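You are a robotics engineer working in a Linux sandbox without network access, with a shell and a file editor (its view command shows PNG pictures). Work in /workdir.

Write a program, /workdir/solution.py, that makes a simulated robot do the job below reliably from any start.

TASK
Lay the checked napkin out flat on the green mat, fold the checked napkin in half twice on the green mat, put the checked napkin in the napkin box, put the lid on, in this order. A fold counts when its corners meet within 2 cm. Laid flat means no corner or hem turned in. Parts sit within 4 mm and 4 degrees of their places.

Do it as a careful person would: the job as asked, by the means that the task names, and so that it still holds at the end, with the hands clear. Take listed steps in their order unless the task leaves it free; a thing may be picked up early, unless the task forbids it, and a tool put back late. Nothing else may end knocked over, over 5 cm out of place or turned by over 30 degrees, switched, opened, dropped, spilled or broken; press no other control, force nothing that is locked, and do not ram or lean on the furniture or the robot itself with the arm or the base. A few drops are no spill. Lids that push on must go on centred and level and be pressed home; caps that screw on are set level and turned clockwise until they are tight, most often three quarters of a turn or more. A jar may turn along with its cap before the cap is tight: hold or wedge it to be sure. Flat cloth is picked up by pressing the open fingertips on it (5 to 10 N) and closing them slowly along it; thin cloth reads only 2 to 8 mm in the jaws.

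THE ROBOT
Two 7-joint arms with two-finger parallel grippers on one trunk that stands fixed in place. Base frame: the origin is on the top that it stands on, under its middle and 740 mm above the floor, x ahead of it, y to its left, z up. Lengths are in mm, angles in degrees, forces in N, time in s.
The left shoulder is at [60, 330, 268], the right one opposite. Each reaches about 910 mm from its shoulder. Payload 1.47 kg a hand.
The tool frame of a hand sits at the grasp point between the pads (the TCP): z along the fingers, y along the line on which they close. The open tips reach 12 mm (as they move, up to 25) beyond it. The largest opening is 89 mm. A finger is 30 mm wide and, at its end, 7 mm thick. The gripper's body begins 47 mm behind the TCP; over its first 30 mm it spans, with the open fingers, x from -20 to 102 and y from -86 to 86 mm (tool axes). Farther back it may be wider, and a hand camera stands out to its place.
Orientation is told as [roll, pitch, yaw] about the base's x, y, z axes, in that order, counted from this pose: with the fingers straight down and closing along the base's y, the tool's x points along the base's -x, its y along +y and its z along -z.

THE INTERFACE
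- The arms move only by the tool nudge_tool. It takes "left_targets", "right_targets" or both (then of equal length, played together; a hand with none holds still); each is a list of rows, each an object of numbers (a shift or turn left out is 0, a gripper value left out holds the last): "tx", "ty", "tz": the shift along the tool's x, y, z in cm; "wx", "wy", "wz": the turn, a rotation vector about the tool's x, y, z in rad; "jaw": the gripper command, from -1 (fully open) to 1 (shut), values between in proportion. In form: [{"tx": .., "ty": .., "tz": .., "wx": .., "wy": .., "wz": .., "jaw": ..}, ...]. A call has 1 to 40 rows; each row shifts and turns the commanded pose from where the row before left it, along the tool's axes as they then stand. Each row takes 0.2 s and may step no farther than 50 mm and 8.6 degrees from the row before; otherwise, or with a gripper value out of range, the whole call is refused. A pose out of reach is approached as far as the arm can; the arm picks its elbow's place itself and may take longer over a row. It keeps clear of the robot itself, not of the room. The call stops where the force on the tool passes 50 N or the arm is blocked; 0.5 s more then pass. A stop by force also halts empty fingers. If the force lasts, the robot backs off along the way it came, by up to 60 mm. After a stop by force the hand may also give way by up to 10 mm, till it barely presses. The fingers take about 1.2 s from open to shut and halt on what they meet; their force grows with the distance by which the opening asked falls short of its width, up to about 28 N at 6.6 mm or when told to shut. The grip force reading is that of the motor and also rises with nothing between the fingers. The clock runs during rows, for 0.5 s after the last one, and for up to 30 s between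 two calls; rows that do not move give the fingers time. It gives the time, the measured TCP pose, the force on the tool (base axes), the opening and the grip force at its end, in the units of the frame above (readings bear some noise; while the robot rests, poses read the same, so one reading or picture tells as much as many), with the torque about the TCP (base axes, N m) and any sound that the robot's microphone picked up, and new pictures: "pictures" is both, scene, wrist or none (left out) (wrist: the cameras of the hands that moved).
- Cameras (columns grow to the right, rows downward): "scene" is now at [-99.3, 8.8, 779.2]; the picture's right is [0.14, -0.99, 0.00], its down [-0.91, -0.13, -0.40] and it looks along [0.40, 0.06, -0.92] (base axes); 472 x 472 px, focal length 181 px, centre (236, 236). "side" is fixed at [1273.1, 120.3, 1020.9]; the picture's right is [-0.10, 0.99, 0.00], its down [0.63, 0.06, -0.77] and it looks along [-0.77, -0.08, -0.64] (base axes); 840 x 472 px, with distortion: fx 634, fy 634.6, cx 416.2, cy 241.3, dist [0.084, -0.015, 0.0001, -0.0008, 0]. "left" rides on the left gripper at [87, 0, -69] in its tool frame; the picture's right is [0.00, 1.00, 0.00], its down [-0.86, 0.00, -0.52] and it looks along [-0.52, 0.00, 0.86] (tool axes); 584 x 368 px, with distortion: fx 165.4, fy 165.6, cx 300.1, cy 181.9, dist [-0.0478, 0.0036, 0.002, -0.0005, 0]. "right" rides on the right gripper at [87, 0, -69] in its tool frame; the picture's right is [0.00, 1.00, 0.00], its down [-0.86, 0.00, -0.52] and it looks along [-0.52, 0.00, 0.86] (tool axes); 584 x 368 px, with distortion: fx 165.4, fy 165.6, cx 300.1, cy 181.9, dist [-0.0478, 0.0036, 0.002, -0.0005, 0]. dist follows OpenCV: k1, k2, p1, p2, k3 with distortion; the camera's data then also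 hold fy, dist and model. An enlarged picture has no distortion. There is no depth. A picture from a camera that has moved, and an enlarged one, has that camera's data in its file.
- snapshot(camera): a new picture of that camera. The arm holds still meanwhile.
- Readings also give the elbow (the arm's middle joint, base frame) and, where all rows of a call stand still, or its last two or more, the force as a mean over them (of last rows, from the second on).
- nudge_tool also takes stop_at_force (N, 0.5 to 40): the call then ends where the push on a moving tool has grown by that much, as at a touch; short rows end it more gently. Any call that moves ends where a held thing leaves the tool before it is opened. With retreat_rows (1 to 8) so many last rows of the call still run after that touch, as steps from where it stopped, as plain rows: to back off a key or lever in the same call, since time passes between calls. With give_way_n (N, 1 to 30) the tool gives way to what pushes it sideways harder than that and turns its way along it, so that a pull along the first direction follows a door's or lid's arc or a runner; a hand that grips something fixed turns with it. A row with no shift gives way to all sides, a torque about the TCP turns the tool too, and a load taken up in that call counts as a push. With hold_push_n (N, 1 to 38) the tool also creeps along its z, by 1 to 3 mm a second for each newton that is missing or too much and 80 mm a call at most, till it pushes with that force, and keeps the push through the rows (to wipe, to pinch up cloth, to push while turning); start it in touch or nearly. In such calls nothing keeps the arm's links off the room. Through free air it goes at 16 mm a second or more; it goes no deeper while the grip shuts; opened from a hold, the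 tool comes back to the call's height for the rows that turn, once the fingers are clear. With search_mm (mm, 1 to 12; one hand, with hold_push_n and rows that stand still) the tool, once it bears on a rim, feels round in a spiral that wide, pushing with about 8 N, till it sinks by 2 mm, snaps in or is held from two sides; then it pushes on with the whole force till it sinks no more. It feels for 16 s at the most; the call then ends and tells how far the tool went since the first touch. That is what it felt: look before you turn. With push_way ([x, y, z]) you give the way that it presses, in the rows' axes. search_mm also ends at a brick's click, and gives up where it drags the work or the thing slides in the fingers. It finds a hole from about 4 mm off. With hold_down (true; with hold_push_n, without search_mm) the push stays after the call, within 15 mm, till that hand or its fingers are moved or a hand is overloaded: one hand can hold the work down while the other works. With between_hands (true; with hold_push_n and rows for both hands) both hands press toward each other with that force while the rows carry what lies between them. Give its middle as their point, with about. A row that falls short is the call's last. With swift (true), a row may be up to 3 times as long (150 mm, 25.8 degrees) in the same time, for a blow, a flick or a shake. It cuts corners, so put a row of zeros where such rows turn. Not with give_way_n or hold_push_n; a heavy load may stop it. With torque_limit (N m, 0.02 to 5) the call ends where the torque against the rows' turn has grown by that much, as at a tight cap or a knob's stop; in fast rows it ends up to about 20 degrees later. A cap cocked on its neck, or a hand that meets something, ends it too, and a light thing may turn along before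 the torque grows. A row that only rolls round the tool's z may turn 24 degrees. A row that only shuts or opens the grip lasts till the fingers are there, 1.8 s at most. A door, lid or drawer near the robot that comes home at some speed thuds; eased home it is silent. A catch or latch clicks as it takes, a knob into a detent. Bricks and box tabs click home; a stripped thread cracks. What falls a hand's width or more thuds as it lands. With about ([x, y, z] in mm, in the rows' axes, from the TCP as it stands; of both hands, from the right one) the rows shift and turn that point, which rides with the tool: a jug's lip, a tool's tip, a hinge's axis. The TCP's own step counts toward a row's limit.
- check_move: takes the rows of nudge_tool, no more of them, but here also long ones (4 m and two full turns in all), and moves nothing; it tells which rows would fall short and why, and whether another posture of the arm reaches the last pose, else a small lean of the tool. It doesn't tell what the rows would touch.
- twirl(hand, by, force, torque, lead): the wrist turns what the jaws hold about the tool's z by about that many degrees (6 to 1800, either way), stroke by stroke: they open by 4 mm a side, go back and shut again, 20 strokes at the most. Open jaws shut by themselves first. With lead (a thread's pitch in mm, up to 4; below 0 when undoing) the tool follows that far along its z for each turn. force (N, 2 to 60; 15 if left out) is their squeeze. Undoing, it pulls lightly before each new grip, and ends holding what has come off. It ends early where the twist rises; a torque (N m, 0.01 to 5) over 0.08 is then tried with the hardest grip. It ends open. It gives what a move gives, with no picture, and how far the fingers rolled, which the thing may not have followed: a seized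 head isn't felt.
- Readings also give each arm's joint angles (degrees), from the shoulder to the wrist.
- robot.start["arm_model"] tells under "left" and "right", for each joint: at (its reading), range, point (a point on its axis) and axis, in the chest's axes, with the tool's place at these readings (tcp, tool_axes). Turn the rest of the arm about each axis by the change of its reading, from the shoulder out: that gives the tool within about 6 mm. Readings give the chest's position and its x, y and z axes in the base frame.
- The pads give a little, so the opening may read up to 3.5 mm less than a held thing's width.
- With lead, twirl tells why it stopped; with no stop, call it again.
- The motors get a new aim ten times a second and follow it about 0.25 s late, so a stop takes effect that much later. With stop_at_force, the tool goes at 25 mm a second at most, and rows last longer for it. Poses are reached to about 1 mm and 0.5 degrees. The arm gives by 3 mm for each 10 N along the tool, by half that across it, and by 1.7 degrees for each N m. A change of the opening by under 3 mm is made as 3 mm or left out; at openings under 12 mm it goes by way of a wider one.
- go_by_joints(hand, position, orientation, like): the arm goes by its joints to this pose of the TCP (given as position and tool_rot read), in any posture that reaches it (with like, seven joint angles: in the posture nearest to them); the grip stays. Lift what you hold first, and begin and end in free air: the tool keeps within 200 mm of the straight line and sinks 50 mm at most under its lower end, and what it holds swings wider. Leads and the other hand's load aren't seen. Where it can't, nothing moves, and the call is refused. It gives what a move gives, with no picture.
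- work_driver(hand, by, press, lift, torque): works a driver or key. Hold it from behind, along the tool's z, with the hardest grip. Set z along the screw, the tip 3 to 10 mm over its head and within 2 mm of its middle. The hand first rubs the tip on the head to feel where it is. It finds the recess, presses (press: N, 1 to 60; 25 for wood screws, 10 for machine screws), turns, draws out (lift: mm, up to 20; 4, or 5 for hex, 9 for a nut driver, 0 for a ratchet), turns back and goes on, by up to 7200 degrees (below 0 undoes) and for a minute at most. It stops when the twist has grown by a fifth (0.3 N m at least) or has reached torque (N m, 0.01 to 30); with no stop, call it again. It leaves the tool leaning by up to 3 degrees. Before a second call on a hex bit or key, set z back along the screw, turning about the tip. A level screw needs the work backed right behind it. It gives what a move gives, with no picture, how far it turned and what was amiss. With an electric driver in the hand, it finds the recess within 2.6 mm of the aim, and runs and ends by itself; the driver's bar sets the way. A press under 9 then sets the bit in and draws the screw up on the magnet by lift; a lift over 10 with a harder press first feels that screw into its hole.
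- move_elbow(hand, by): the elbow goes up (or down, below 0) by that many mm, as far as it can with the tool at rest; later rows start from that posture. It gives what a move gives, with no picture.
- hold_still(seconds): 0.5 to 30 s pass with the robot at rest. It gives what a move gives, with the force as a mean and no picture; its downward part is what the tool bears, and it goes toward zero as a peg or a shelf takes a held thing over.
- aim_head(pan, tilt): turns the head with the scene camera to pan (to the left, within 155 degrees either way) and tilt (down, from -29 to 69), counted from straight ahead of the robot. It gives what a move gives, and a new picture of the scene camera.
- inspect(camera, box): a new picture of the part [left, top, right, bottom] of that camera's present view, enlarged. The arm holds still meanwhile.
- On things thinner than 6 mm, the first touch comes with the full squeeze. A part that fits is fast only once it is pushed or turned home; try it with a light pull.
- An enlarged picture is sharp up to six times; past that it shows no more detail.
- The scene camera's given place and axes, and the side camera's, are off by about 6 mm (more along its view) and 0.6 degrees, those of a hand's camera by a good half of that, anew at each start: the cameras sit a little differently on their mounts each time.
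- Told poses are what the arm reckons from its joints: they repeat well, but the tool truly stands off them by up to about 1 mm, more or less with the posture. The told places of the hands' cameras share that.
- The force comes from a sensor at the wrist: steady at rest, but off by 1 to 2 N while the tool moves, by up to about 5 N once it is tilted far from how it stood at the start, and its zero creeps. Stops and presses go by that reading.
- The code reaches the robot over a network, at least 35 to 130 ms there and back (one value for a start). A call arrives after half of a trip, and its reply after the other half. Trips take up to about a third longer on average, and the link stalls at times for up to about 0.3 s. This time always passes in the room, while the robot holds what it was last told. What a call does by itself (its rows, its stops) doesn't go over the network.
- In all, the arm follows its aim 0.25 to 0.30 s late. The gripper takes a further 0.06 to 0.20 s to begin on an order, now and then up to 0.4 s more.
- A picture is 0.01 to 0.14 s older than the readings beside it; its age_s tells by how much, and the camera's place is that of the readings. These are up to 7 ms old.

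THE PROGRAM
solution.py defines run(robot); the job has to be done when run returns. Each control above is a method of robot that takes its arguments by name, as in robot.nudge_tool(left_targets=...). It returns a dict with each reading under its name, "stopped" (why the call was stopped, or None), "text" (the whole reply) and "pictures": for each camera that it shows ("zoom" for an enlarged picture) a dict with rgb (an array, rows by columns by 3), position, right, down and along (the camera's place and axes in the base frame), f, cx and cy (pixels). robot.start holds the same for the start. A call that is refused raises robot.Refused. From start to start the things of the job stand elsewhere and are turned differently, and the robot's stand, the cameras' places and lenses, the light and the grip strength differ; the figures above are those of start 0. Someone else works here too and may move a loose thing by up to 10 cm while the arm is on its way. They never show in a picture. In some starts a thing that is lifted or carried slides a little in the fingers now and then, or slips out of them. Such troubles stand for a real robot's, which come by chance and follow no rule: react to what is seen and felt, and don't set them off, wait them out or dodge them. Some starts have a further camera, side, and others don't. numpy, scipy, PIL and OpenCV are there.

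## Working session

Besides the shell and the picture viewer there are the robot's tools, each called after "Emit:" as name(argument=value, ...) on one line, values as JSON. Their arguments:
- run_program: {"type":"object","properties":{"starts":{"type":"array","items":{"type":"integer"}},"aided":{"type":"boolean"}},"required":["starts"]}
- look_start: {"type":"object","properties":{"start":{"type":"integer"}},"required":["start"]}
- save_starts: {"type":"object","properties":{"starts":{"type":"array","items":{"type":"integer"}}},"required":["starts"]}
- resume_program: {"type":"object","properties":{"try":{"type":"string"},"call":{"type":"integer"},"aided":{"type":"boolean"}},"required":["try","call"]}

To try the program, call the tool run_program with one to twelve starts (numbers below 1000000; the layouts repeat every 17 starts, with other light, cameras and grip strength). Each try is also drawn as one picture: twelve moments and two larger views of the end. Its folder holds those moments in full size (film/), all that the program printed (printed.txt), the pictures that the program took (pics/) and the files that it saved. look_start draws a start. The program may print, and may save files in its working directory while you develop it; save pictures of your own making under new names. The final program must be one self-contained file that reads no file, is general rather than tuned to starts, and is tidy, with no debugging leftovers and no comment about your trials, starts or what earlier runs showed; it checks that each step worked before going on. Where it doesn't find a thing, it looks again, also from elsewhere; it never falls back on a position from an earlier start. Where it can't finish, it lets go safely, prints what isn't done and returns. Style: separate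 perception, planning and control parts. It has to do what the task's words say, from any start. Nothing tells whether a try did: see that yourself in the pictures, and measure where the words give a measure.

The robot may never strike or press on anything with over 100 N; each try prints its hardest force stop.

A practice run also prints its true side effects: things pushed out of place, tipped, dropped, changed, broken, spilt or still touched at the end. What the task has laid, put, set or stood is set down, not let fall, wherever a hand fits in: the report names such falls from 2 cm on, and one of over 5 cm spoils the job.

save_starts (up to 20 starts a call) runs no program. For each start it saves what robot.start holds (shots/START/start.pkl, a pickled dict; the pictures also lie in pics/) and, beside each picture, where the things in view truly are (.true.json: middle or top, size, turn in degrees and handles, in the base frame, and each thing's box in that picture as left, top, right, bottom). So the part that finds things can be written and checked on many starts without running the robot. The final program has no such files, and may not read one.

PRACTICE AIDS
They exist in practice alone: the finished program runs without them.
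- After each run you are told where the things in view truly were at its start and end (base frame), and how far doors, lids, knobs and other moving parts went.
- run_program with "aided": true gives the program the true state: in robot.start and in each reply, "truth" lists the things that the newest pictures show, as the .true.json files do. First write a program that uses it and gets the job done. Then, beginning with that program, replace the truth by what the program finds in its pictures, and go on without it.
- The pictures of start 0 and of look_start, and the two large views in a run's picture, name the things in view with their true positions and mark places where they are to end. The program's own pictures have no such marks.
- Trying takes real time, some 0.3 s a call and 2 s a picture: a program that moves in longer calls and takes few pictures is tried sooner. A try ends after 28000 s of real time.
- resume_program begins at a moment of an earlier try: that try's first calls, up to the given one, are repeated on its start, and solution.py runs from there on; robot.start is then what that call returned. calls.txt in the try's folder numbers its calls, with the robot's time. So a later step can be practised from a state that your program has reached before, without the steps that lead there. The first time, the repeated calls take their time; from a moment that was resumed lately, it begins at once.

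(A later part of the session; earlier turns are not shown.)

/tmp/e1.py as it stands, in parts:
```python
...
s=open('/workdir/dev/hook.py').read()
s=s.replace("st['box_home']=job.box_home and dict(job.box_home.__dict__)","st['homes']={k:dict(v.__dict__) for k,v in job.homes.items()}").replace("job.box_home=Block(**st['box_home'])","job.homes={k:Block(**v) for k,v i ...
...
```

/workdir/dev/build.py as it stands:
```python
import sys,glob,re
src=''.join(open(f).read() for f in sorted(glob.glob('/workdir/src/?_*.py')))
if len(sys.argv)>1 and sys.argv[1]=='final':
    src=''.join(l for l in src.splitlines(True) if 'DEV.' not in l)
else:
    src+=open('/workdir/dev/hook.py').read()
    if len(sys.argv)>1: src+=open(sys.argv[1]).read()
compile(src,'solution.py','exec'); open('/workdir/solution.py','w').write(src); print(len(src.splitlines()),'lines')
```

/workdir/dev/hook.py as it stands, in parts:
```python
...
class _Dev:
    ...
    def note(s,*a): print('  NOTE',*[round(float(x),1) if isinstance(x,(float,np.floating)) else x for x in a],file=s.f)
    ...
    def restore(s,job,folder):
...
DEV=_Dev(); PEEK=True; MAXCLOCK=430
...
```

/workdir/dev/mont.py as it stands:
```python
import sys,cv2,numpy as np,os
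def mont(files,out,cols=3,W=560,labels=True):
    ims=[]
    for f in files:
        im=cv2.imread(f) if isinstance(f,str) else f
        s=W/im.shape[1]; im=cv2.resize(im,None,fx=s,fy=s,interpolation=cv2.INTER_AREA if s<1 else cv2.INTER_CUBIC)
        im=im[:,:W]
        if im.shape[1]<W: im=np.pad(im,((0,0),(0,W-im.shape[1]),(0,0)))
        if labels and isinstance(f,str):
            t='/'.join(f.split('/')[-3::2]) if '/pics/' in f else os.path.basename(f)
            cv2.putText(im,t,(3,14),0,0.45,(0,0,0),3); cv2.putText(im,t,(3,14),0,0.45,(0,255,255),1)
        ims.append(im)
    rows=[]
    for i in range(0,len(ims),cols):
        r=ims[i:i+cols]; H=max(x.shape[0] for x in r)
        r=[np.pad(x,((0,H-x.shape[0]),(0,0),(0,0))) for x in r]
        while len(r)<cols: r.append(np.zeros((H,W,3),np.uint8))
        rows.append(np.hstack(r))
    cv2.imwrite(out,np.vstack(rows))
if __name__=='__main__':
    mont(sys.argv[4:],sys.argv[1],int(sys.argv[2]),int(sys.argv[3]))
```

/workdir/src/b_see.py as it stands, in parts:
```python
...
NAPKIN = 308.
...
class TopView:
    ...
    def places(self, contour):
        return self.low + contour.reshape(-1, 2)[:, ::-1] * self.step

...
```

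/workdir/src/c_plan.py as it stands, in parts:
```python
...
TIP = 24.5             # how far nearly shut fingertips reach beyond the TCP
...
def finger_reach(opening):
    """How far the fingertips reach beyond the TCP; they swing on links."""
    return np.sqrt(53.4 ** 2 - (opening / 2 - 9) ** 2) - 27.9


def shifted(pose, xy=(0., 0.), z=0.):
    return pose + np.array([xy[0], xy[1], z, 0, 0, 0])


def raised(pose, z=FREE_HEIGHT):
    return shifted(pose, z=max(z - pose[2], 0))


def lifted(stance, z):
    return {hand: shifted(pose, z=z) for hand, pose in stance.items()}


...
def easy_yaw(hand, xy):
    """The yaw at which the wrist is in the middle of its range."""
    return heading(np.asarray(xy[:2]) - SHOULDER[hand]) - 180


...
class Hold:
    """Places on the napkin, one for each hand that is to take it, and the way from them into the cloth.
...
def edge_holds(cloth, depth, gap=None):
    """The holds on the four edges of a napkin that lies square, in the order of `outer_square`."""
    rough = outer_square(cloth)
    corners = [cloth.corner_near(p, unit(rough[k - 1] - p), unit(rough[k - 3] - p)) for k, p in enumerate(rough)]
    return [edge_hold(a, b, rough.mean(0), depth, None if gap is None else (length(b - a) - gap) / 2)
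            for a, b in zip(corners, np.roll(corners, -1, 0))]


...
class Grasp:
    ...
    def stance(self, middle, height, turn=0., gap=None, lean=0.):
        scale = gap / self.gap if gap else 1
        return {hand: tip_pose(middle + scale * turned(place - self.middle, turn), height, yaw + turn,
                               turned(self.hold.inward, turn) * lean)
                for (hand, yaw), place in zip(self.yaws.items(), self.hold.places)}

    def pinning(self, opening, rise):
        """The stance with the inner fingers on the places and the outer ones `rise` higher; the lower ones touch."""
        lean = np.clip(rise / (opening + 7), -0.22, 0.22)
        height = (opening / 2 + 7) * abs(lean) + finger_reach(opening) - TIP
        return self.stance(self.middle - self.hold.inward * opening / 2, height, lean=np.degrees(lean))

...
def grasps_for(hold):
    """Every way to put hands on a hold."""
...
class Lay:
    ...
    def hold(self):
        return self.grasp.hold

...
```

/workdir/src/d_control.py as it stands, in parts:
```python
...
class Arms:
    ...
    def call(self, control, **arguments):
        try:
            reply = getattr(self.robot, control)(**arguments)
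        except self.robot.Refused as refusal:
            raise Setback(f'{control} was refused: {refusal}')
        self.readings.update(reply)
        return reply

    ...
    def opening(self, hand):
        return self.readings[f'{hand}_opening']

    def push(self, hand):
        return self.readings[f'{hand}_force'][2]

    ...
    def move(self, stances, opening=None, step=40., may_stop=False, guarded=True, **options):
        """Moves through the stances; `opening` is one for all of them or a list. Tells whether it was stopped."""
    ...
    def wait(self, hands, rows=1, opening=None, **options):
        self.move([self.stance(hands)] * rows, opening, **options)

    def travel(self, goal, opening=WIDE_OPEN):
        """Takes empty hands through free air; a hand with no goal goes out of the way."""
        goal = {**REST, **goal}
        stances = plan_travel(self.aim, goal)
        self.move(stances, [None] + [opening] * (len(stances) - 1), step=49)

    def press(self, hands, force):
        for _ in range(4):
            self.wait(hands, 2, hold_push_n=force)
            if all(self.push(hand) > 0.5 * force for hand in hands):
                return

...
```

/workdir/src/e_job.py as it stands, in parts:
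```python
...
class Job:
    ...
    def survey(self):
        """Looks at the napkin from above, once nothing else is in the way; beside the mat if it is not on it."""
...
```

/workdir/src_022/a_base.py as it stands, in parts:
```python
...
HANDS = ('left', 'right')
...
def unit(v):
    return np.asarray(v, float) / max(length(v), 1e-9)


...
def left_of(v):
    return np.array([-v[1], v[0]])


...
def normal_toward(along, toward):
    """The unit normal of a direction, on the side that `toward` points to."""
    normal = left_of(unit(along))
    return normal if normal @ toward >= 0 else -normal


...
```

View /workdir/v/m.png

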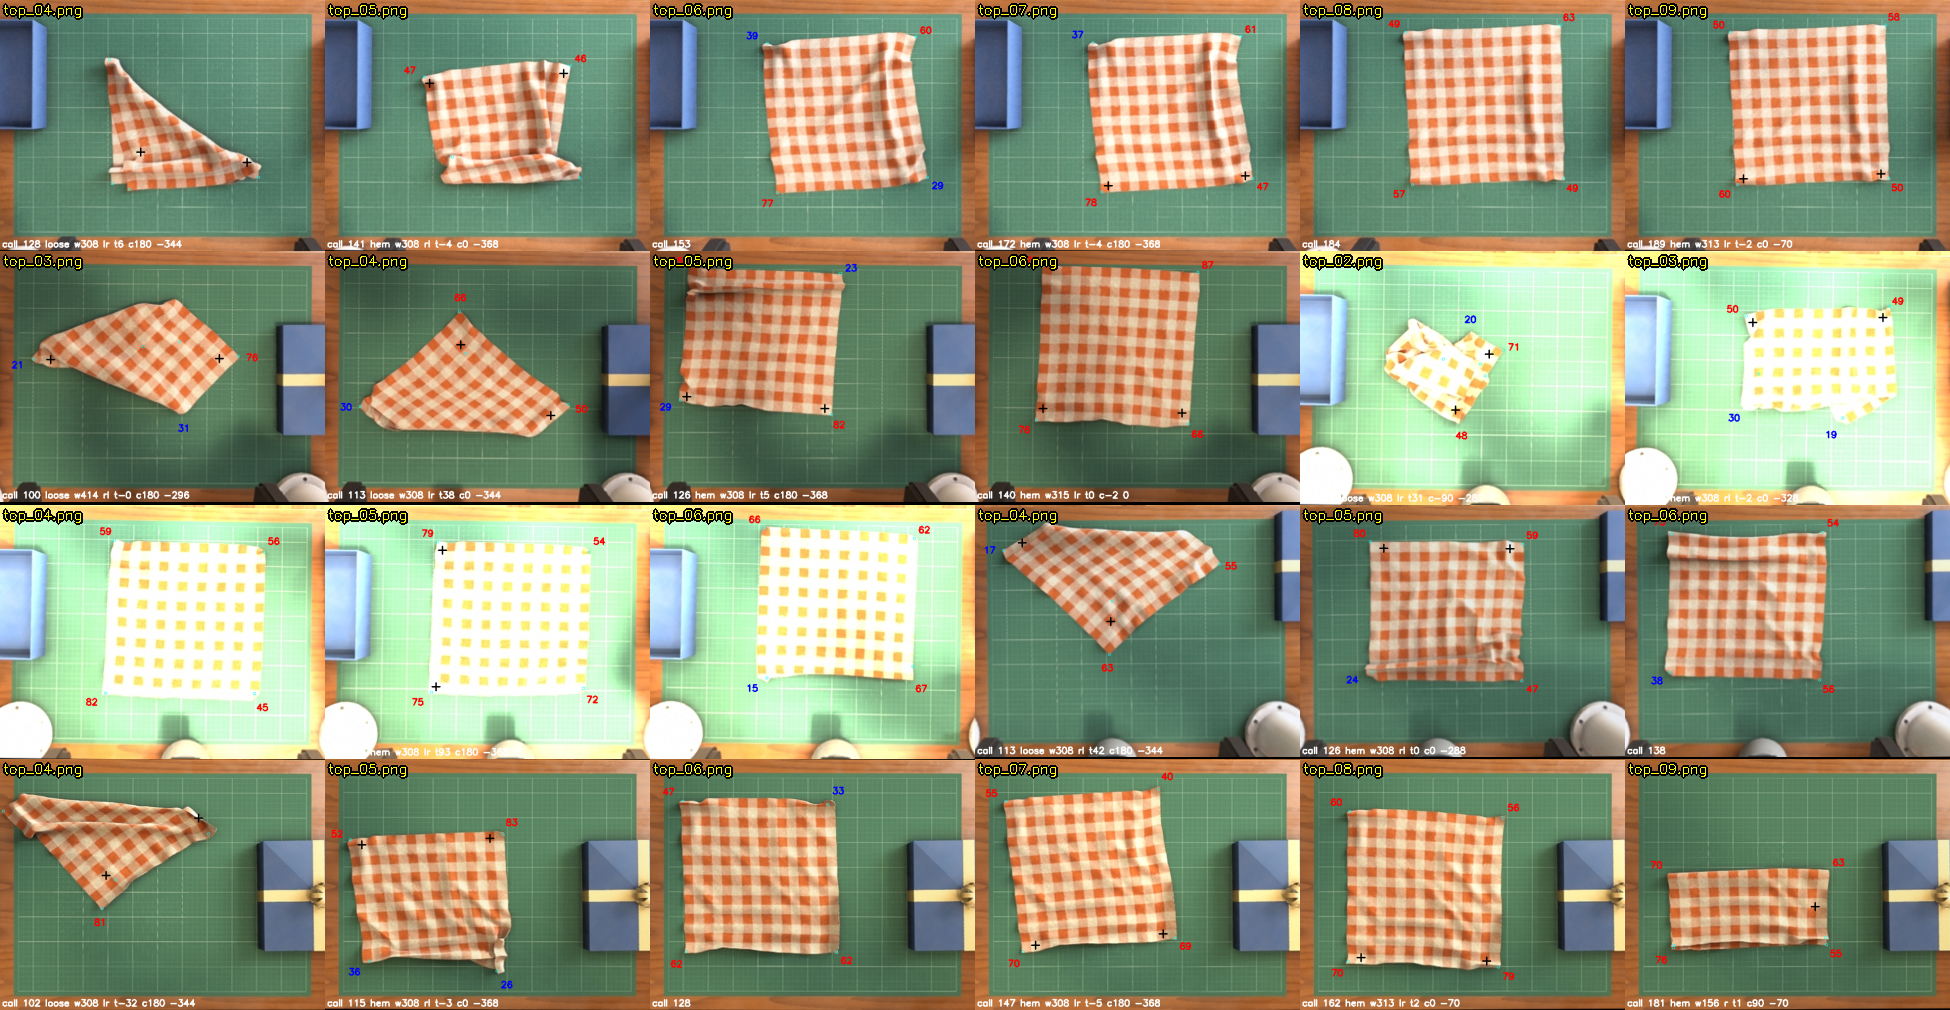

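```bash
cd /workdir; python3 dev/mont.py v/m.png 6 325 runs/028_start0/top_0[1-8].png runs/028_start3/top_0[1-9].png runs/028_start1/top_0[1-7].png
```

```text
(no output)
```

View /workdir/v/m.png

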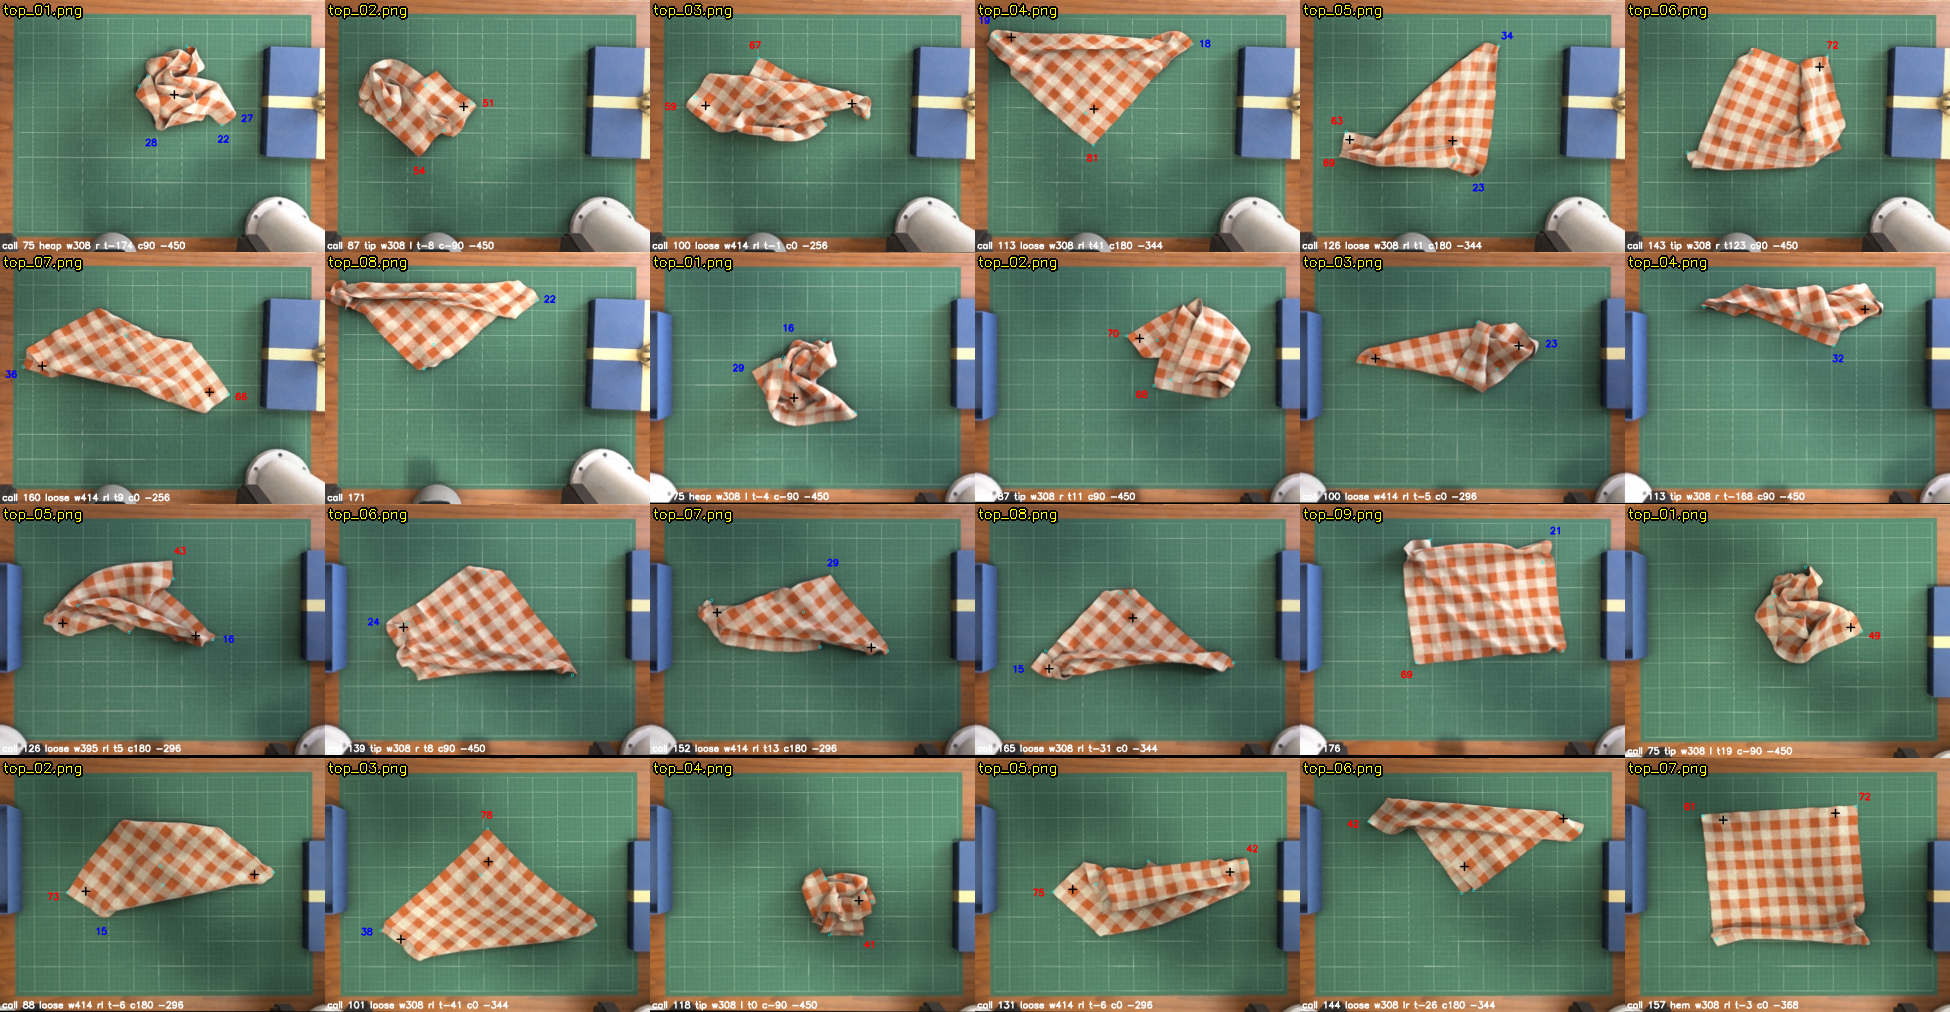

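```bash
cd /workdir; python3 dev/mont.py v/m.png 4 450 runs/028_start5/peek_*_hanging_l* runs/028_start1/peek_*_hanging_l* runs/028_start1/peek_*packed* $(ls runs/028_start1/top_* | tail -1); awk '/STAGE folded twice/{p=1} p' runs/028_start5/log.txt | cut -c1-170 | grep -v "^    !" | head -24
```

```text
  NOTE STAGE folded twice call 207
  NOTE FOLD 2 [177.8 164.4 176.4 168. ] 5.6 [5.7 4.6 5.4 4.3]
[208 1237s c360.0] nudge 15  l:[391.5 385.5 229.4] [  -0.1    0.  -170.5] F[-0.1, 0.3, 0.4] M[-0.05, -0.01, 0.0] o88.3 g0 j[22, 11, -10] r:[ 299.5 -479.3  260. ] [  0.3  
[209 1238s c360.0] snaps  {'camera': 'left'}
[210 1239s c360.0] inspe  {'camera': 'left', 'box': [212, 41, 405, 212]}
  NOTE locate box True Block(centre=array([393. , 385.3]), yaw=np.float64(89.69941133226662), side=np.float64(200.13312200677277), top=40.0, foot=0.0)
[211 1243s c364.0] nudge 14  l:[363.6 -12.7 109.4] [-0.2 -0.1 89. ] F[-0.1, 0.3, 0.4] M[-0.05, -0.03, -0.01] o46.1 g0 j[53, -14, -32] r:[ 299.4 -480.5  260.2] [ -0.2  -0.
[212 1243s c364.0] check 15 
  NOTE plan hem w179 l t1 c180 -30
[213 1247s c366.4] nudge 5  l:[340.2 -12.9  31.5] [-5.3  0.1 89. ] F[-0.1, 0.3, 0.4] M[-0.04, 0.0, -0.01] o46.1 g0 j[42, -36, -12]
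[214 1252s c367.4] nudge 2 {'hold_push_n': 8} l:[340.8 -12.7  26.1] [-5.2  0.1 89. ] F[-0.1, 1.4, 3.4] M[0.01, 0.07, -0.02] o46.1 g0 j[41, -37, -12]
[215 1256s c368.4] nudge 2 {'hold_push_n': 8} l:[341.2 -12.7  25.9] [-5.   0.  88.9] F[-2.0, 3.4, 8.8] M[0.04, 0.24, -0.05] o46.4 g2 j[41, -36, -12]
[216 1261s c369.4] nudge 2 {'hold_push_n': 8} l:[340.9 -12.7  26. ] [-5.   0.1 88.9] F[-0.6, 2.8, 6.5] M[0.02, 0.17, -0.05] o46.4 g1 j[41, -36, -12]
  NOTE sink {'left': np.float64(-2.468918355028322)}
[217 1280s c373.8] nudge 19  l:[355.9 -13.6  27. ] [-12.6   0.1  88.7] F[-5.2, 1.3, 10.1] M[-0.02, 0.16, -0.01] o10.9 g28 j[34, -49, -1]
[218 1288s c375.1] nudge 1  l:[356.4 -12.1  39.8] [-12.8   0.   88.9] F[0.0, 0.3, 0.6] M[-0.04, 0.01, -0.01] o9.0 g28 j[36, -45, -3]
[219 1320s c379.9] nudge 20  l:[519.6 384.5 216.4] [-0.1 -0.3 89.8] F[-0.3, 0.1, 0.1] M[-0.01, -0.06, 0.0] o9.0 g28 j[20, 0, -97]
[220 1321s c379.9] inspe  {'camera': 'left', 'box': [210, 130, 390, 270]}
  TRUE napkin [[528, 434, 99], [472, 366, 16], [502, 206, 1], [552, 241, 1]] open 0.22 top 209.0 d [121, 163, 61, 218, 250, 149]
[221 1322s c379.9] inspe  {'camera': 'right', 'box': [210, 130, 390, 270]}
  TRUE napkin [[528, 433, 99], [472, 365, 15], [502, 206, 1], [552, 241, 1]] open 0.21 top 209.0 d [122, 162, 61, 217, 249, 148]
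[222 1346s c385.2] nudge 23  l:[341.  384.7  36.6] [-0.2 -0.3 89.7] F[-0.1, 0.2, 0.2] M[-0.02, -0.03, -0.01] o9.0 g28 j[19, 8, -106]
[223 1354s c387.4] nudge 7  l:[327.2 384.7  68.8] [-0.2  0.1 89.8] F[0.0, 0.2, 0.3] M[-0.03, 0.0, -0.01] o28.2 g0 j[16, 11, -109]
[224 1357s c390.9] nudge 14  l:[393.1 385.1 229.9] [   0.     0.1 -170.5] F[-0.3, 0.2, 0.2] M[-0.03, -0.05, -0.01] o88.3 g0 j[35, 19, -17] r:[ 299.5 -481.3  260.2] [ -0.2
```

View /workdir/v/m.png

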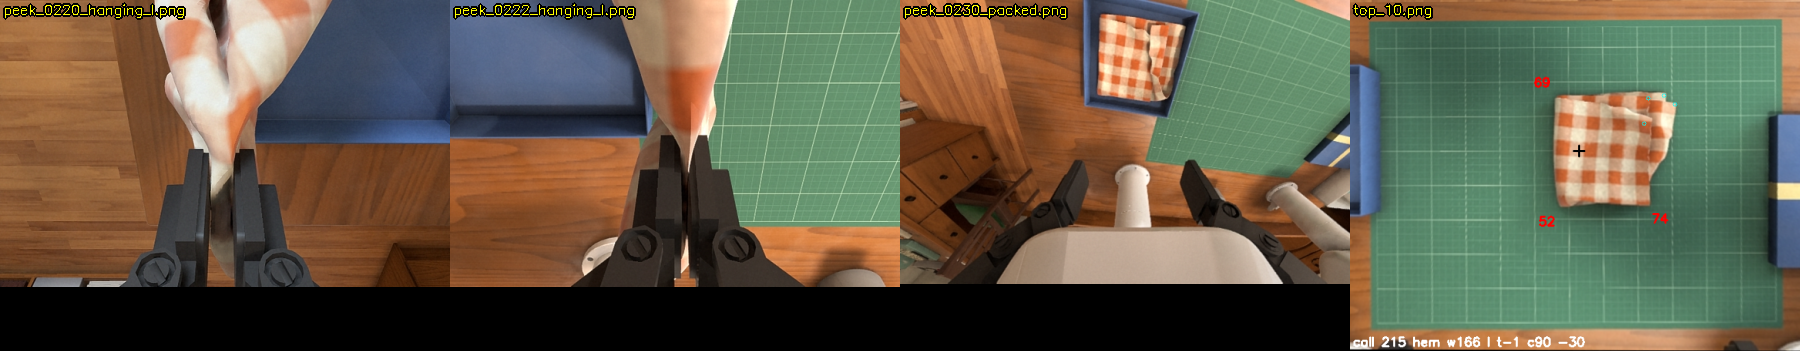

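```bash
cd /workdir; ls dev runs | tr '\n' ' ' | cut -c1-2500; echo; grep -l -i "scoop\|rise" dev/x*.py; for f in $(grep -l -i "scoop" dev/x*.py | head -3); do echo "--- $f"; head -c 2600 $f; done
```

```text
dev: base.py build.py cam.py ctl0.py e1.py e2.py e27.py e28.py ed.py hook.py last.sh lg.sh lib.py mont.py pinches.py sum.sh t1.py t2.py t27.py t28.py t3.py t4.py t5.py t6.py x23.py x25.py x28.py  runs: 002_start7 003_start3 003_start6 003_start7 003_start9 004_start0 004_start12 004_start14 004_start15 004_start3 004_start6 004_start7 004_start9 005_start0 005_start14 005_start15 005_start3 005_start4 005_start7 006_start3 007_start3 008_start3 009_start7 010_start3 011_start3 012_start3 013_start3 014_start3 015_start3 016_start3 017_start3 018_start3 019_start3 020_start0 020_start14 020_start15 020_start3 020_start4 020_start7 021_start0 021_start12 021_start14 021_start15 021_start3 021_start4 021_start7 021_start9 022_start0 022_start12 022_start14 022_start15 022_start3 022_start4 022_start7 022_start9 023_start3 024_start0 025_start0 026_start0 027_start0 027_start1 027_start12 027_start14 027_start15 027_start2 027_start3 027_start4 027_start5 027_start7 027_start8 027_start9 028_start0 028_start1 028_start10 028_start12 028_start2 028_start3 028_start4 028_start5 028_start6 028_start7 028_start8 028_start9 

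dev/x23.py
dev/x25.py
dev/x28.py
--- dev/x23.py

def probe(arms, hand, xy, opening, yaw, tag):
    arms.move([{hand: tip_pose(xy, 25, yaw)}], opening)
    arms.move([{hand: tip_pose(xy, 5.5, yaw)}]*2)
    for k in range(14):
        arms.move([arms.stance([hand], z=-1.2)] * 3)
        DEV.note('probe', tag, opening, arms.readings[hand+'_position'][2], arms.push(hand))
        if arms.push(hand) > 10: break
    arms.move([arms.stance([hand], z=20)])

def scoop2(arms, grasp, pin_places, opening, h, force, verbose=True):
    u = grasp.inward
    def pose(hand, o, z):
        lean = min(np.degrees(np.arcsin(h / (o + 7))), 13)
        return tip_pose(pin_places[hand] - u * o / 2, z + (o / 2 + 7) * np.sin(np.radians(lean)) - 0.0016 * o * o * 0.75, grasp.yaws[hand], -u * lean)
    hands = list(pin_places)
    arms.travel({hand: raised(pose(hand, opening, 0)) for hand in hands}, opening)
    arms.move([{hand: pose(hand, opening, z) for hand in hands} for z in (18, 3)])
    arms.press(hands, force); arms.wait(hands, 3, hold_push_n=force)
    base = {hand: arms.aim[hand] - pose(hand, opening, 0) for hand in hands}
    for hand in hands: base[hand][3:] = 0
    DEV.note('base', base)
    DEV.peek(arms, 'pressed')
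    steps = list(np.arange(opening - 5, 11, -5)) + [0.]
    for k, o in enumerate(steps):
        st = {hand: pose(hand, max(o, 4), 0) + base[hand] for hand in hands}
        arms.move([st] * (3 if o else 5), o)
        if k in (2, 4): DEV.peek(arms, f'o{o:.0f}')
    arms.move([arms.stance(hands, z=14)], may_stop=True)
    arms.move([{hand: tip_pose(pin_places[hand] + u * 25, 70, grasp.yaws[hand]) for hand in hands}], may_stop=True)
    DEV.note('RESULT', opening, h, force, [arms.opening(hand) for hand in hands])
    DEV.peek(arms, 'lifted', box=(170, 90, 430, 300))
    arms.move([{hand: tip_pose(pin_places[hand] + u * s, z, grasp.yaws[hand]) for hand in hands} for s, z in ((-10, 25), (-15, 4))], step=15, may_stop=True)
    arms.let_fall_outward(hands, u)

def exp_scoop(job):
    arms = job.arms
    c = job.corners; mid = c.mean(0)
    arms.travel({'left': tip_pose(mid + [0, 115], 90, -220)}, 0)
    probe(arms, 'left', mid + [0, 115], 0, -220, 'mat')
    probe(arms, 'left', mid + [0, 115], 20, -220, 'mat')
    probe(arms, 'left', mid + [0, 115], 40, -220, 'mat')
    probe(arms, 'left', mid + [0, 45], 0, -220, 'two')
    for end, opening, h, force in ((0, 38, 3.5, 8), (1, 38, 5, 8), (0, 38, 2.5, 14)):
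        c = outer_square(job.survey())
        inset = (side_lengths(c).min() - NARROW_GAP) / 2
        holds = sorted([hold for hold in edge_holds(c, BITE, inset) if length(np.subtract(*hold.places)) < 200]--- dev/x28.py

X0={0:363.1,1:400.4,2:426.8,3:380.6,4:336.1,5:350.9,6:435.9,7:359.4,8:428.4,9:363.8,10:436.8,11:372.8,12:387.8,13:348.1,14:373.3,15:345.5,16:359.8}
VAR={0:(17,'Z','press','1Z','press'),1:(45,'Z','press','1Z','fall'),2:(17,'Z','fall','1C','fall'),3:(45,'Z','fall','1C','press'),
     4:(17,'O','press','2Z','press'),5:(45,'O','press','2Z','fall'),7:(30,'Z','press','1Z','press'),8:(17,'C','fall','1Z','fall'),
     9:(45,'C','press','1Z','press'),12:(30,'O','fall','2Z','press'),6:(30,'Z','fall','1Z','fall'),10:(45,'Z','press','1Z','press')}
MAXCLOCK=310
def true_corners(job,tag,box=(150,90,450,300),hand='left'):
    d=job.arms.call('inspect',camera=hand,box=list(box)); cv2.imwrite(f'peek_{DEV.n+DEV.base:04d}_{tag}_{hand[0]}.png',d['pictures']['zoom']['rgb'][:,:,::-1])
    return np.array(DEV.truth['checked napkin']['own_corners'],float)
def rel(C,o,c,tag):
    DEV.note('REL',tag,np.round(np.c_[(C[:,:2]-o)@c,(C[:,:2]-o)@left_of(c),C[:,2]]).astype(int).tolist())
def release(job,hands,inward,how):
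    a=job.arms
    if how=='fall': a.let_fall_outward(hands,inward); return
    a.press(hands,3)
    op=[12.,19.,26.,33.,33.]
    a.move([a.stance(hands,-inward*o/2) for o in op]+[a.stance(hands,-inward*16.5,32)],op+[None],step=15)
def do_fold(job,lay,mode,how,tag,thick=None,w=(0.5,0.5)):
    a=job.arms; hands=list(lay.grasp.yaws); g=lay.grasp
    C0=np.array(DEV.truth['checked napkin']['own_corners'],float)
    order=np.argsort((C0[:,:2]-g.middle)@lay.hold.inward); low=order[2:]; rel(C0[order],g.middle,lay.hold.inward,tag+' before')
    a.pinch(g) if thick is None else a.scoop(g,thick)
    short=12 if how=='fall' else 22
    if mode=='C':
        o=C0[low,:2].mean(0); c=-lay.hold.inward
        o=g.middle+((o-g.middle)@c)*c
        prof=[(255,45),(200,95),(147,122),(95,98),(45,50),(short+6,14),(short,4)]
        a.move(Lay(g,0,c,o,prof).stances(),step=18)
    else:
        a.move(lay.lift(),step=35); a.wait(hands,4)
        rel(true_corners(job,tag+'hang',(100,40,500,330),hands[0])[order],lay.origin,lay.course,tag+' hanging')
        a.move(lay.stances(),step=18)
        for h in hands: v=job.eyes.snapshot(h); _pickle.dump((v.picture,job.eyes.mounts[h],a.aim,DEV.truth['checked napkin']),open(f'turn_{tag}_{h}.pkl','wb')); DEV.save(v,tag+'turn_'+h[0])
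        C=np.array(DEV.truth['checked napkin']['own_corners'],float); rel(C[order],lay.origin,lay.course,tag+' turn')
        o=C[low,:2].mean(0); c=lay.course; skew=0
        if thick is None:
            skew=np.clip(wrap(heading(normal_toward(C[low[0],:2]-C[low[1],:2],c))-heading(c)),-8,8); c=turned(c,skew)
        els
```

```bash
cd /workdir; grep -h "NOTE \(probe\|RESULT\|base\)" runs/023_start3/log.txt runs/024_start0/log.txt runs/025_start0/log.txt runs/026_start0/log.txt | sed 's/  NOTE //' | cut -c1-110 | paste -sd'|' | cut -c1-3000; tail -c 1800 dev/x25.py; ls runs/023_start3/peek* | sed 's/.*peek_//' | tr '\n' ' '; cat dev/pinches.py | head -30
```

```text
probe mat 0 28.7 0.1|probe mat 0 27.7 0.1|probe mat 0 26.2 0.1|probe mat 0 25.3 0.2|probe mat 0 24.6 0.8|probe mat 0 24.6 6.1|probe mat 0 24.5 8.9|probe mat 0 24.5 11.9|probe mat 20 29.2 0.1|probe mat 20 27.9 -0.1|probe mat 20 26.7 0.2|probe mat 20 25.7 0.0|probe mat 20 25.6 2.4|probe mat 20 25.5 8.9|probe mat 20 25.5 11.7|probe mat 40 28.7 0.3|probe mat 40 27.7 0.2|probe mat 40 26.7 0.0|probe mat 40 25.4 0.3|probe mat 40 24.3 0.3|probe mat 40 24.3 3.3|probe mat 40 24.2 8.9|probe mat 40 24.1 12.0|probe two 0 28.7 0.1|probe two 0 27.5 0.0|probe two 0 26.5 0.2|probe two 0 26.1 2.0|probe two 0 26.0 5.2|probe two 0 26.2 8.1|probe two 0 26.2 11.3|base {'right': array([ 1.9,  0.3, -1.5,  0. ,  0. ,  0. ]), 'left': array([ 2.3,  0.1, -1.8,  0. ,  0. ,  0. ]|RESULT 38 3.5 8 [2.0, 2.0]|base {'right': array([ 2.2,  0.9, -3.9,  0. ,  0. ,  0. ]), 'left': array([ 3. , -0.6, -3.6,  0. ,  0. ,  0. ]|RESULT 38 2.5 14 [2.0, 2.0]

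    grasp = next(grasps_for(hold), None)
    if grasp is None: DEV.note('no grasp'); return
    st = lambda o, z: {h: shifted(pinning_pose(p, -grasp.inward, grasp.yaws[h], o, 2.5), z=z[h] if isinstance(z, dict) else z) for h, p in grasp.places.items()}
    arms.travel({h: raised(p) for h, p in st(14, 0).items()}, 14)
    arms.move([st(14, 18), st(14, 3)])
    arms.press(HANDS, 4)
    z = {h: arms.aim[h][2] - st(14, 0)[h][2] for h in HANDS}
    DEV.note('z', z)
    DEV.peek(arms, 's0')
    for part in (np.arange(18, widest / 2 + 8, 4), np.arange(widest / 2 + 8, widest + 1, 4)):
        arms.move([st(o, z) for o in part], [float(o) for o in part])
        DEV.peek(arms, 's1')
    arms.move([arms.stance(HANDS, z=30)])

def experiment(robot):
    job = Job(robot); arms = job.arms
    DEV.restore(job, '022_start0')
    cloth = job.survey(); c = outer_square(cloth)
    hold = min(edge_holds(c, SHALLOW), key=lambda hold: hold.inward[0])
    g = plan_spread(hold, job.mat).grasp
    for rows in ([dict(tz=20., tx=10.), dict(wz=1., ty=-15.)], [dict(tz=5., tx=90.), dict(tx=-90.)]):
        r = robot.check_move(right_targets=rows); DEV.note({k: v for k, v in r.items() if not k.startswith(('left', 'right', 'chest'))})
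    arms.pinch(g.stance(g.middle, 0))
    arms.move(g.lift(np.array([480., 0.]), 320, 0))
    gap = arms.stretch(hold.span + 14)
    arms.move([g.stance(np.array([x, 0.]), z, 0, gap) for x, z in ((520, 320), (515, 285), (450, 225), (350, 145), (240, 30), (205, 5), (200, 3))], step=24)
    arms.smooth_out(HANDS, np.array([-20., 0.]))
    for sign in (1, -1):
        c = outer_square(job.survey())
        DEV.note(side_lengths(c))
        sweep(job, min(edge_holds(c, 46), key=lambda hold: sign * hold.inward[0]), 72)
    DEV.note(side_lengths(outer_square(job.survey())))
0187_pressed_l.png 0188_pressed_r.png 0192_o23_l.png 0193_o23_r.png 0196_o13_l.png 0197_o13_r.png 0201_lifted_l.png 0202_lifted_r.png 0205_open_l.png 0206_open_r.png 0218_pressed_l.png 0219_pressed_r.png 0223_o23_l.png 0224_o23_r.png 0227_o13_l.png 0228_o13_r.png 0232_lifted_l.png 0233_lifted_r.png 0236_open_l.png 0237_open_r.png import sys,re,glob
for f in sorted(glob.glob(f'runs/{sys.argv[1]}_start*/log.txt')):
    L=open(f).read().split('\n'); print(f); plan=''
    for i,l in enumerate(L):
        if 'NOTE plan' in l: plan=l[12:]
        if "hold_push_n': 5" in l or "hold_push_n': 7" in l:
            n=L[i+1]
            if 'nudge' not in n: continue
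            t=float(re.search(r' c([\d.]+)\]',n).group(1))-float(re.search(r' c([\d.]+)\]',l).group(1))
            print('  ',n.split()[0],plan[:22].ljust(22),'%.1fs'%t,re.findall(r'(\w):\[([^\]]*)\].*?F\[[^\]]*, ([-\d.]+)\] o([\d.]+) g(\d+)',n))
```

```bash
cd /workdir; python3 dev/mont.py v/m.png 5 390 runs/023_start3/peek_0{187,192,196,201,205,188,193,197,202,206,218,223,227,232,236}*; grep "TRUE napkin" runs/023_start3/log.txt | cut -c1-120 | tail -22 | awk 'NR%2==1'
```

```text
  TRUE napkin [[478, 97, 2], [169, 112, 3], [170, 121, 9], [475, 103, 1]] open 0.49 top 16.0 d [309, 11, 306, 7, 309, 30
  TRUE napkin [[474, 105, 5], [176, 112, 5], [171, 122, 9], [476, 105, 1]] open 0.5 top 17.0 d [298, 12, 306, 4, 304, 30
  TRUE napkin [[471, 103, 12], [178, 114, 4], [173, 122, 8], [471, 104, 1]] open 0.47 top 16.0 d [293, 10, 299, 11, 299,
  TRUE napkin [[493, 94, 11], [185, 107, 5], [179, 116, 8], [484, 98, 3]] open 0.49 top 17.0 d [308, 11, 306, 13, 315, 2
  TRUE napkin [[495, 94, 13], [186, 106, 5], [179, 116, 8], [486, 98, 4]] open 0.49 top 17.0 d [309, 13, 308, 13, 317, 3
  TRUE napkin [[481, 93, 17], [189, 105, 5], [182, 114, 8], [480, 97, 3]] open 0.47 top 17.0 d [292, 12, 299, 15, 300, 2
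  TRUE napkin [[497, 92, 13], [189, 103, 6], [182, 112, 8], [489, 96, 4]] open 0.48 top 18.0 d [308, 12, 307, 13, 316, 3
```

View /workdir/v/m.png

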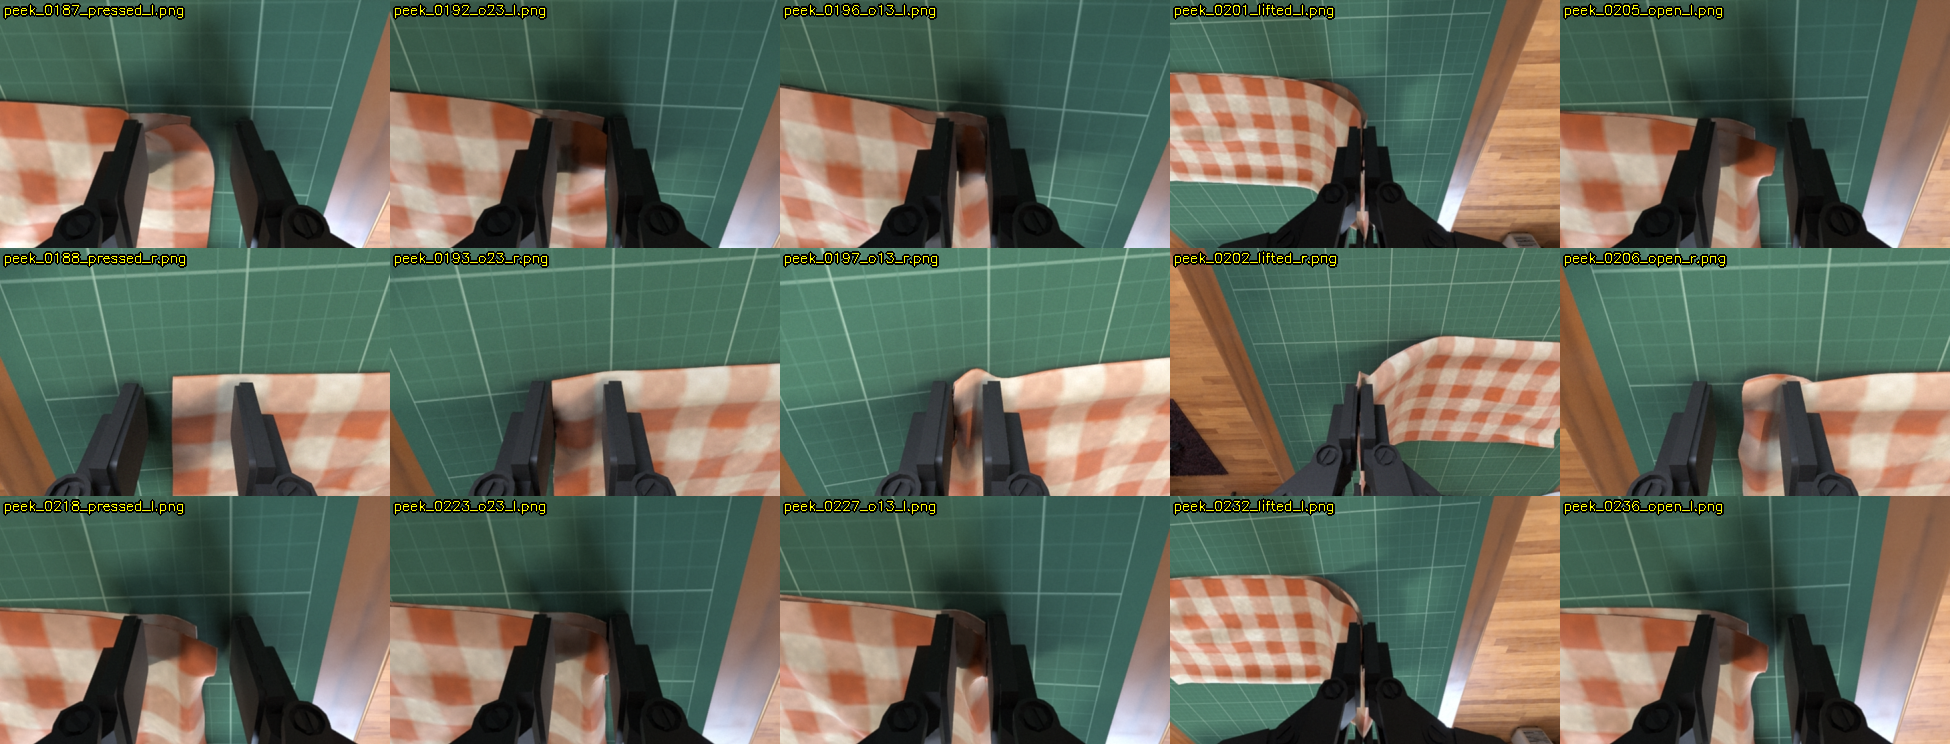

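```bash
cd /workdir; for s in 2 6; do grep -B3 "STAGE folded once" runs/028_start$s/log.txt | cut -c1-120; done
cat > dev/x29.py <<'E'

def truth(job,tag,hands=HANDS,box=(170,90,430,300)):
    for hand in hands:
        d=job.arms.call('inspect',camera=hand,box=list(box)); cv2.imwrite(f'peek_{DEV.n+DEV.base:04d}_{tag}_{hand[0]}.png',d['pictures']['zoom']['rgb'][:,:,::-1])
    C=np.array(DEV.truth['checked napkin']['own_corners'],float)
    DEV.note('T',tag,C[np.argsort(-C[:,1]//150)].astype(int).tolist(),[job.arms.opening(h) for h in HANDS]); return C
def one(hand,place,inward):
    return max((g for g in grasps_for(Hold('hem',[place],inward)) if hand in g.yaws),key=lambda g:-abs(g.yaws[hand]-easy_yaw(hand,place)))
def merge(ds): return {k:v for d in ds for k,v in d.items()}
def share(a,tag,free):
    out=[]
    for h in HANDS:
        M=np.array(a.readings[h+'_moment'])-free[h][1]; F=a.push(h)-free[h][0]
        out.append((round(F,1),np.round(1000*np.array([-M[1],M[0]])/max(F,0.5)).tolist()))
    DEV.note('SHARE',tag,out)
def zero(a): return {h:(a.push(h),np.array(a.readings[h+'_moment'])) for h in HANDS}
def lift_and_back(job,G,tag,z=90):
    a=job.arms; base=a.stance(HANDS)
    a.move([a.stance(HANDS,z=14),merge(g.stance(g.middle+30*g.hold.inward,z) for g in G)],may_stop=True); a.wait(HANDS,2)
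    truth(job,tag)
    a.move([merge(g.stance(g.middle-s*g.hold.inward,zz) for g in G) for s,zz in ((0,40),(14,5))],step=20,may_stop=True)
    a.move([a.stance(HANDS)]*3+[a.stance(HANDS,z=60)],40,step=20)
def scoop_trial(job,G,hs,force,tag,bite=28):
    a=job.arms; ops=[float(o) for o in [*np.repeat(np.arange(bite+10,11,-5),2),0,0,0,0,0]]
    S=[merge(g.pinning(max(o,4),-h) for g,h in zip(G,hs)) for o in ops]
    a.travel({h:raised(p) for h,p in S[0].items()},ops[0])
    a.move([lifted(S[0],30),lifted(S[0],4),lifted(S[0],4)],ops[0],step=25); f=zero(a)
    a.press(HANDS,force); a.wait(HANDS,2,hold_push_n=force); share(a,tag,f)
    sink={h:a.aim[h][2]-S[0][h][2] for h in HANDS}
    S=[{h:shifted(p,z=sink[h]) for h,p in s.items()} for s in S]
    a.move(S[:8],ops[:8]); share(a,tag+'mid',f); truth(job,tag+'mid',box=(210,130,390,270))
    a.move(S[8:],ops[8:])
    lift_and_back(job,G,tag)
def level_trial(job,G,opening,force,tag):
    a=job.arms; S=merge(g.stance(g.middle,0) for g in G); r=finger_reach(opening)-TIP
    a.travel({h:raised(p) for h,p in S.items()},opening)
    a.move([lifted(S,30),lifted(S,r+4),lifted(S,r+4)],opening,step=25); f=zero(a)
    a.press(HANDS,force); a.wait(HANDS,2,hold_push_n=force); share(a,tag,f)
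    a.wait(HANDS,opening=0,hold_push_n=force)
    lift_and_back(job,G,tag)
def ends(job):
    cloth=job.survey(); truth(job,'before',())
    hs=sorted([h for h in edge_holds(cloth,0,0.001) if h.width<0.7*NAPKIN],key=lambda h:-h.places[0][1])
    C=np.array(DEV.truth['checked napkin']['own_corners'],float)[:,:2].mean(0)
    return [(np.mean(h.places,0),h.inward,normal_toward(h.inward,C-np.mean(h.places,0)),h.width) for h in hs]
def experiment(robot):
    job=Job(robot); DEV.restore(job,'028_start2' if robot.start['clock']>340 else '028_start6')
    E=ends(job)
    scoop_trial(job,[one(h,m+28*i,i) for h,(m,i,o,w) in zip(HANDS,E)],(0.9,1.6),6,'scoop')
    E=ends(job)
    G=[one(h,m+o*w/2+10*unit(i-o),left_of(unit(i-o))) for h,(m,i,o,w) in zip(HANDS,E)]
    level_trial(job,G,56,6,'squeeze')
    E=ends(job)
    level_trial(job,[one(h,m+50*i+15*o,i) for h,(m,i,o,w) in zip(HANDS,E)],60,10,'deep60')
    ends(job)
E
python3 dev/build.py dev/x29.py
```

```text
[206 1119s c354.6] inspe  {'camera': 'right', 'box': [138, 24, 416, 217]}
  NOTE REL f1 end [[6, 152, 2], [-3, -160, 7], [-4, 155, 5], [-14, -156, 4]]
  NOTE RESULT f1 Z fall [11, 12, 309, 312, 312, 315] top 15.0
  NOTE STAGE folded once call 206
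[179 1014s c326.3] inspe  {'camera': 'right', 'box': [191, 0, 480, 201]}
  NOTE REL f1 end [[5, -154, 5], [-5, 154, 13], [-10, -155, 1], [-10, 154, 12]]
  NOTE RESULT f1 Z fall [5, 16, 308, 308, 309, 309] top 17.0
  NOTE STAGE folded once call 179
1928 lines
```

Emit:
resume_program(try="028_start2", call=206, aided=true)

```text
start 2: the program ran to its end; ended at 419 s after 41 calls; force stops 0; side effects: tee tub was pushed out of place; gift napkin is still touched; picture: runs/029_start2/film.png
truly, at the start (base frame, mm): checked napkin middle [410.0, 13.0, 20.0], its own corners [[490.0, -5.0, 9.0], [449.0, 87.0, 1.0], [453.0, 63.0, 6.0], [338.0, -107.0, 23.0]], 23% lying open; green mat top [365.0, 50.0, 0.0], turned 90.0 degrees; napkin box top [456.0, 231.0, 4.0], turned 88.0 degrees; napkin box middle [456.0, 231.0, 20.0], turned 88.0 degrees; bow lid middle [358.0, -209.0, 22.0], turned 138.0 degrees
truly, at the end (base frame, mm): checked napkin middle [327.0, 10.0, 4.0], its own corners [[284.0, 140.0, 5.0], [324.0, -117.0, 10.0], [273.0, -116.0, 7.0], [275.0, 150.0, 3.0]], 35% lying open; green mat top [365.0, 50.0, 0.0], turned 90.0 degrees; napkin box top [461.0, 385.0, 4.0], turned 90.0 degrees; napkin box middle [461.0, 385.0, 20.0], turned 90.0 degrees; bow lid middle [439.0, -385.0, 22.0], turned -180.0 degrees
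^^^^^^^^^^^^^^^^^^^^^^^^^^^^^^^^^^^^^^^^^^^^
  File "solution.py", line 1913, in level_trial
    lift_and_back(job,G,tag)
    ~~~~~~~~~~~~~^^^^^^^^^^^
  File "solution.py", line 1892, in lift_and_back
    a.move([a.stance(HANDS,z=14),merge(g.stance(g.middle+30*g.hold.inward,z) for g in G)],may_stop=True); a.wait(HANDS,2)
    ~~~~~~^^^^^^^^^^^^^^^^^^^^^^^^^^^^^^^^^^^^^^^^^^^^^^^^^^^^^^^^^^^^^^^^^^^^^^^^^^^^^^^^^^^^^^^^^^^^^^
  File "solution.py", line 1271, in move
    raise Setback('the hands would come too close to each other')
<run_path>.Setback: the hands would come too close to each other
```

Emit:
resume_program(try="028_start6", call=179, aided=true)

```text
start 6: the program ran to its end; ended at 365 s after 27 calls; force stops 0; side effects: gift napkin is still touched; picture: runs/030_start6/film.png
truly, at the start (base frame, mm): checked napkin middle [474.0, -90.0, 19.0], its own corners [[555.0, -121.0, 1.0], [481.0, -41.0, 1.0], [477.0, -62.0, 49.0], [447.0, -227.0, 1.0]], 23% lying open; green mat top [415.0, -150.0, 0.0], turned 90.0 degrees; napkin box top [416.0, 122.0, 4.0], turned -102.0 degrees; napkin box middle [416.0, 122.0, 20.0], turned -102.0 degrees; bow lid middle [394.0, -446.0, 22.0], turned 91.0 degrees
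truly, at the end (base frame, mm): checked napkin middle [364.0, -69.0, 4.0], its own corners [[301.0, 84.0, 14.0], [306.0, 79.0, 18.0], [308.0, -213.0, 6.0], [296.0, -216.0, 12.0]], 47% lying open; green mat top [415.0, -150.0, 0.0], turned 90.0 degrees; napkin box top [412.0, 316.0, 4.0], turned -90.0 degrees; napkin box middle [412.0, 316.0, 20.0], turned -90.0 degrees; bow lid middle [394.0, -446.0, 22.0], turned 91.0 degrees
 line 1925, in experiment
    level_trial(job,G,56,6,'squeeze')
    ~~~~~~~~~~~^^^^^^^^^^^^^^^^^^^^^^
  File "solution.py", line 1912, in level_trial
    a.wait(HANDS,opening=0,hold_push_n=force)
    ~~~~~~^^^^^^^^^^^^^^^^^^^^^^^^^^^^^^^^^^^
  File "solution.py", line 1292, in wait
    self.move([self.stance(hands)] * rows, opening, **options)
    ~~~~~~~~~^^^^^^^^^^^^^^^^^^^^^^^^^^^^^^^^^^^^^^^^^^^^^^^^^
  File "solution.py", line 1275, in move
    raise Setback(stopped)
<run_path>.Setback: stopped in row 1 (left hand): the held thing left the tool; the commanded pose is now the measured one
```

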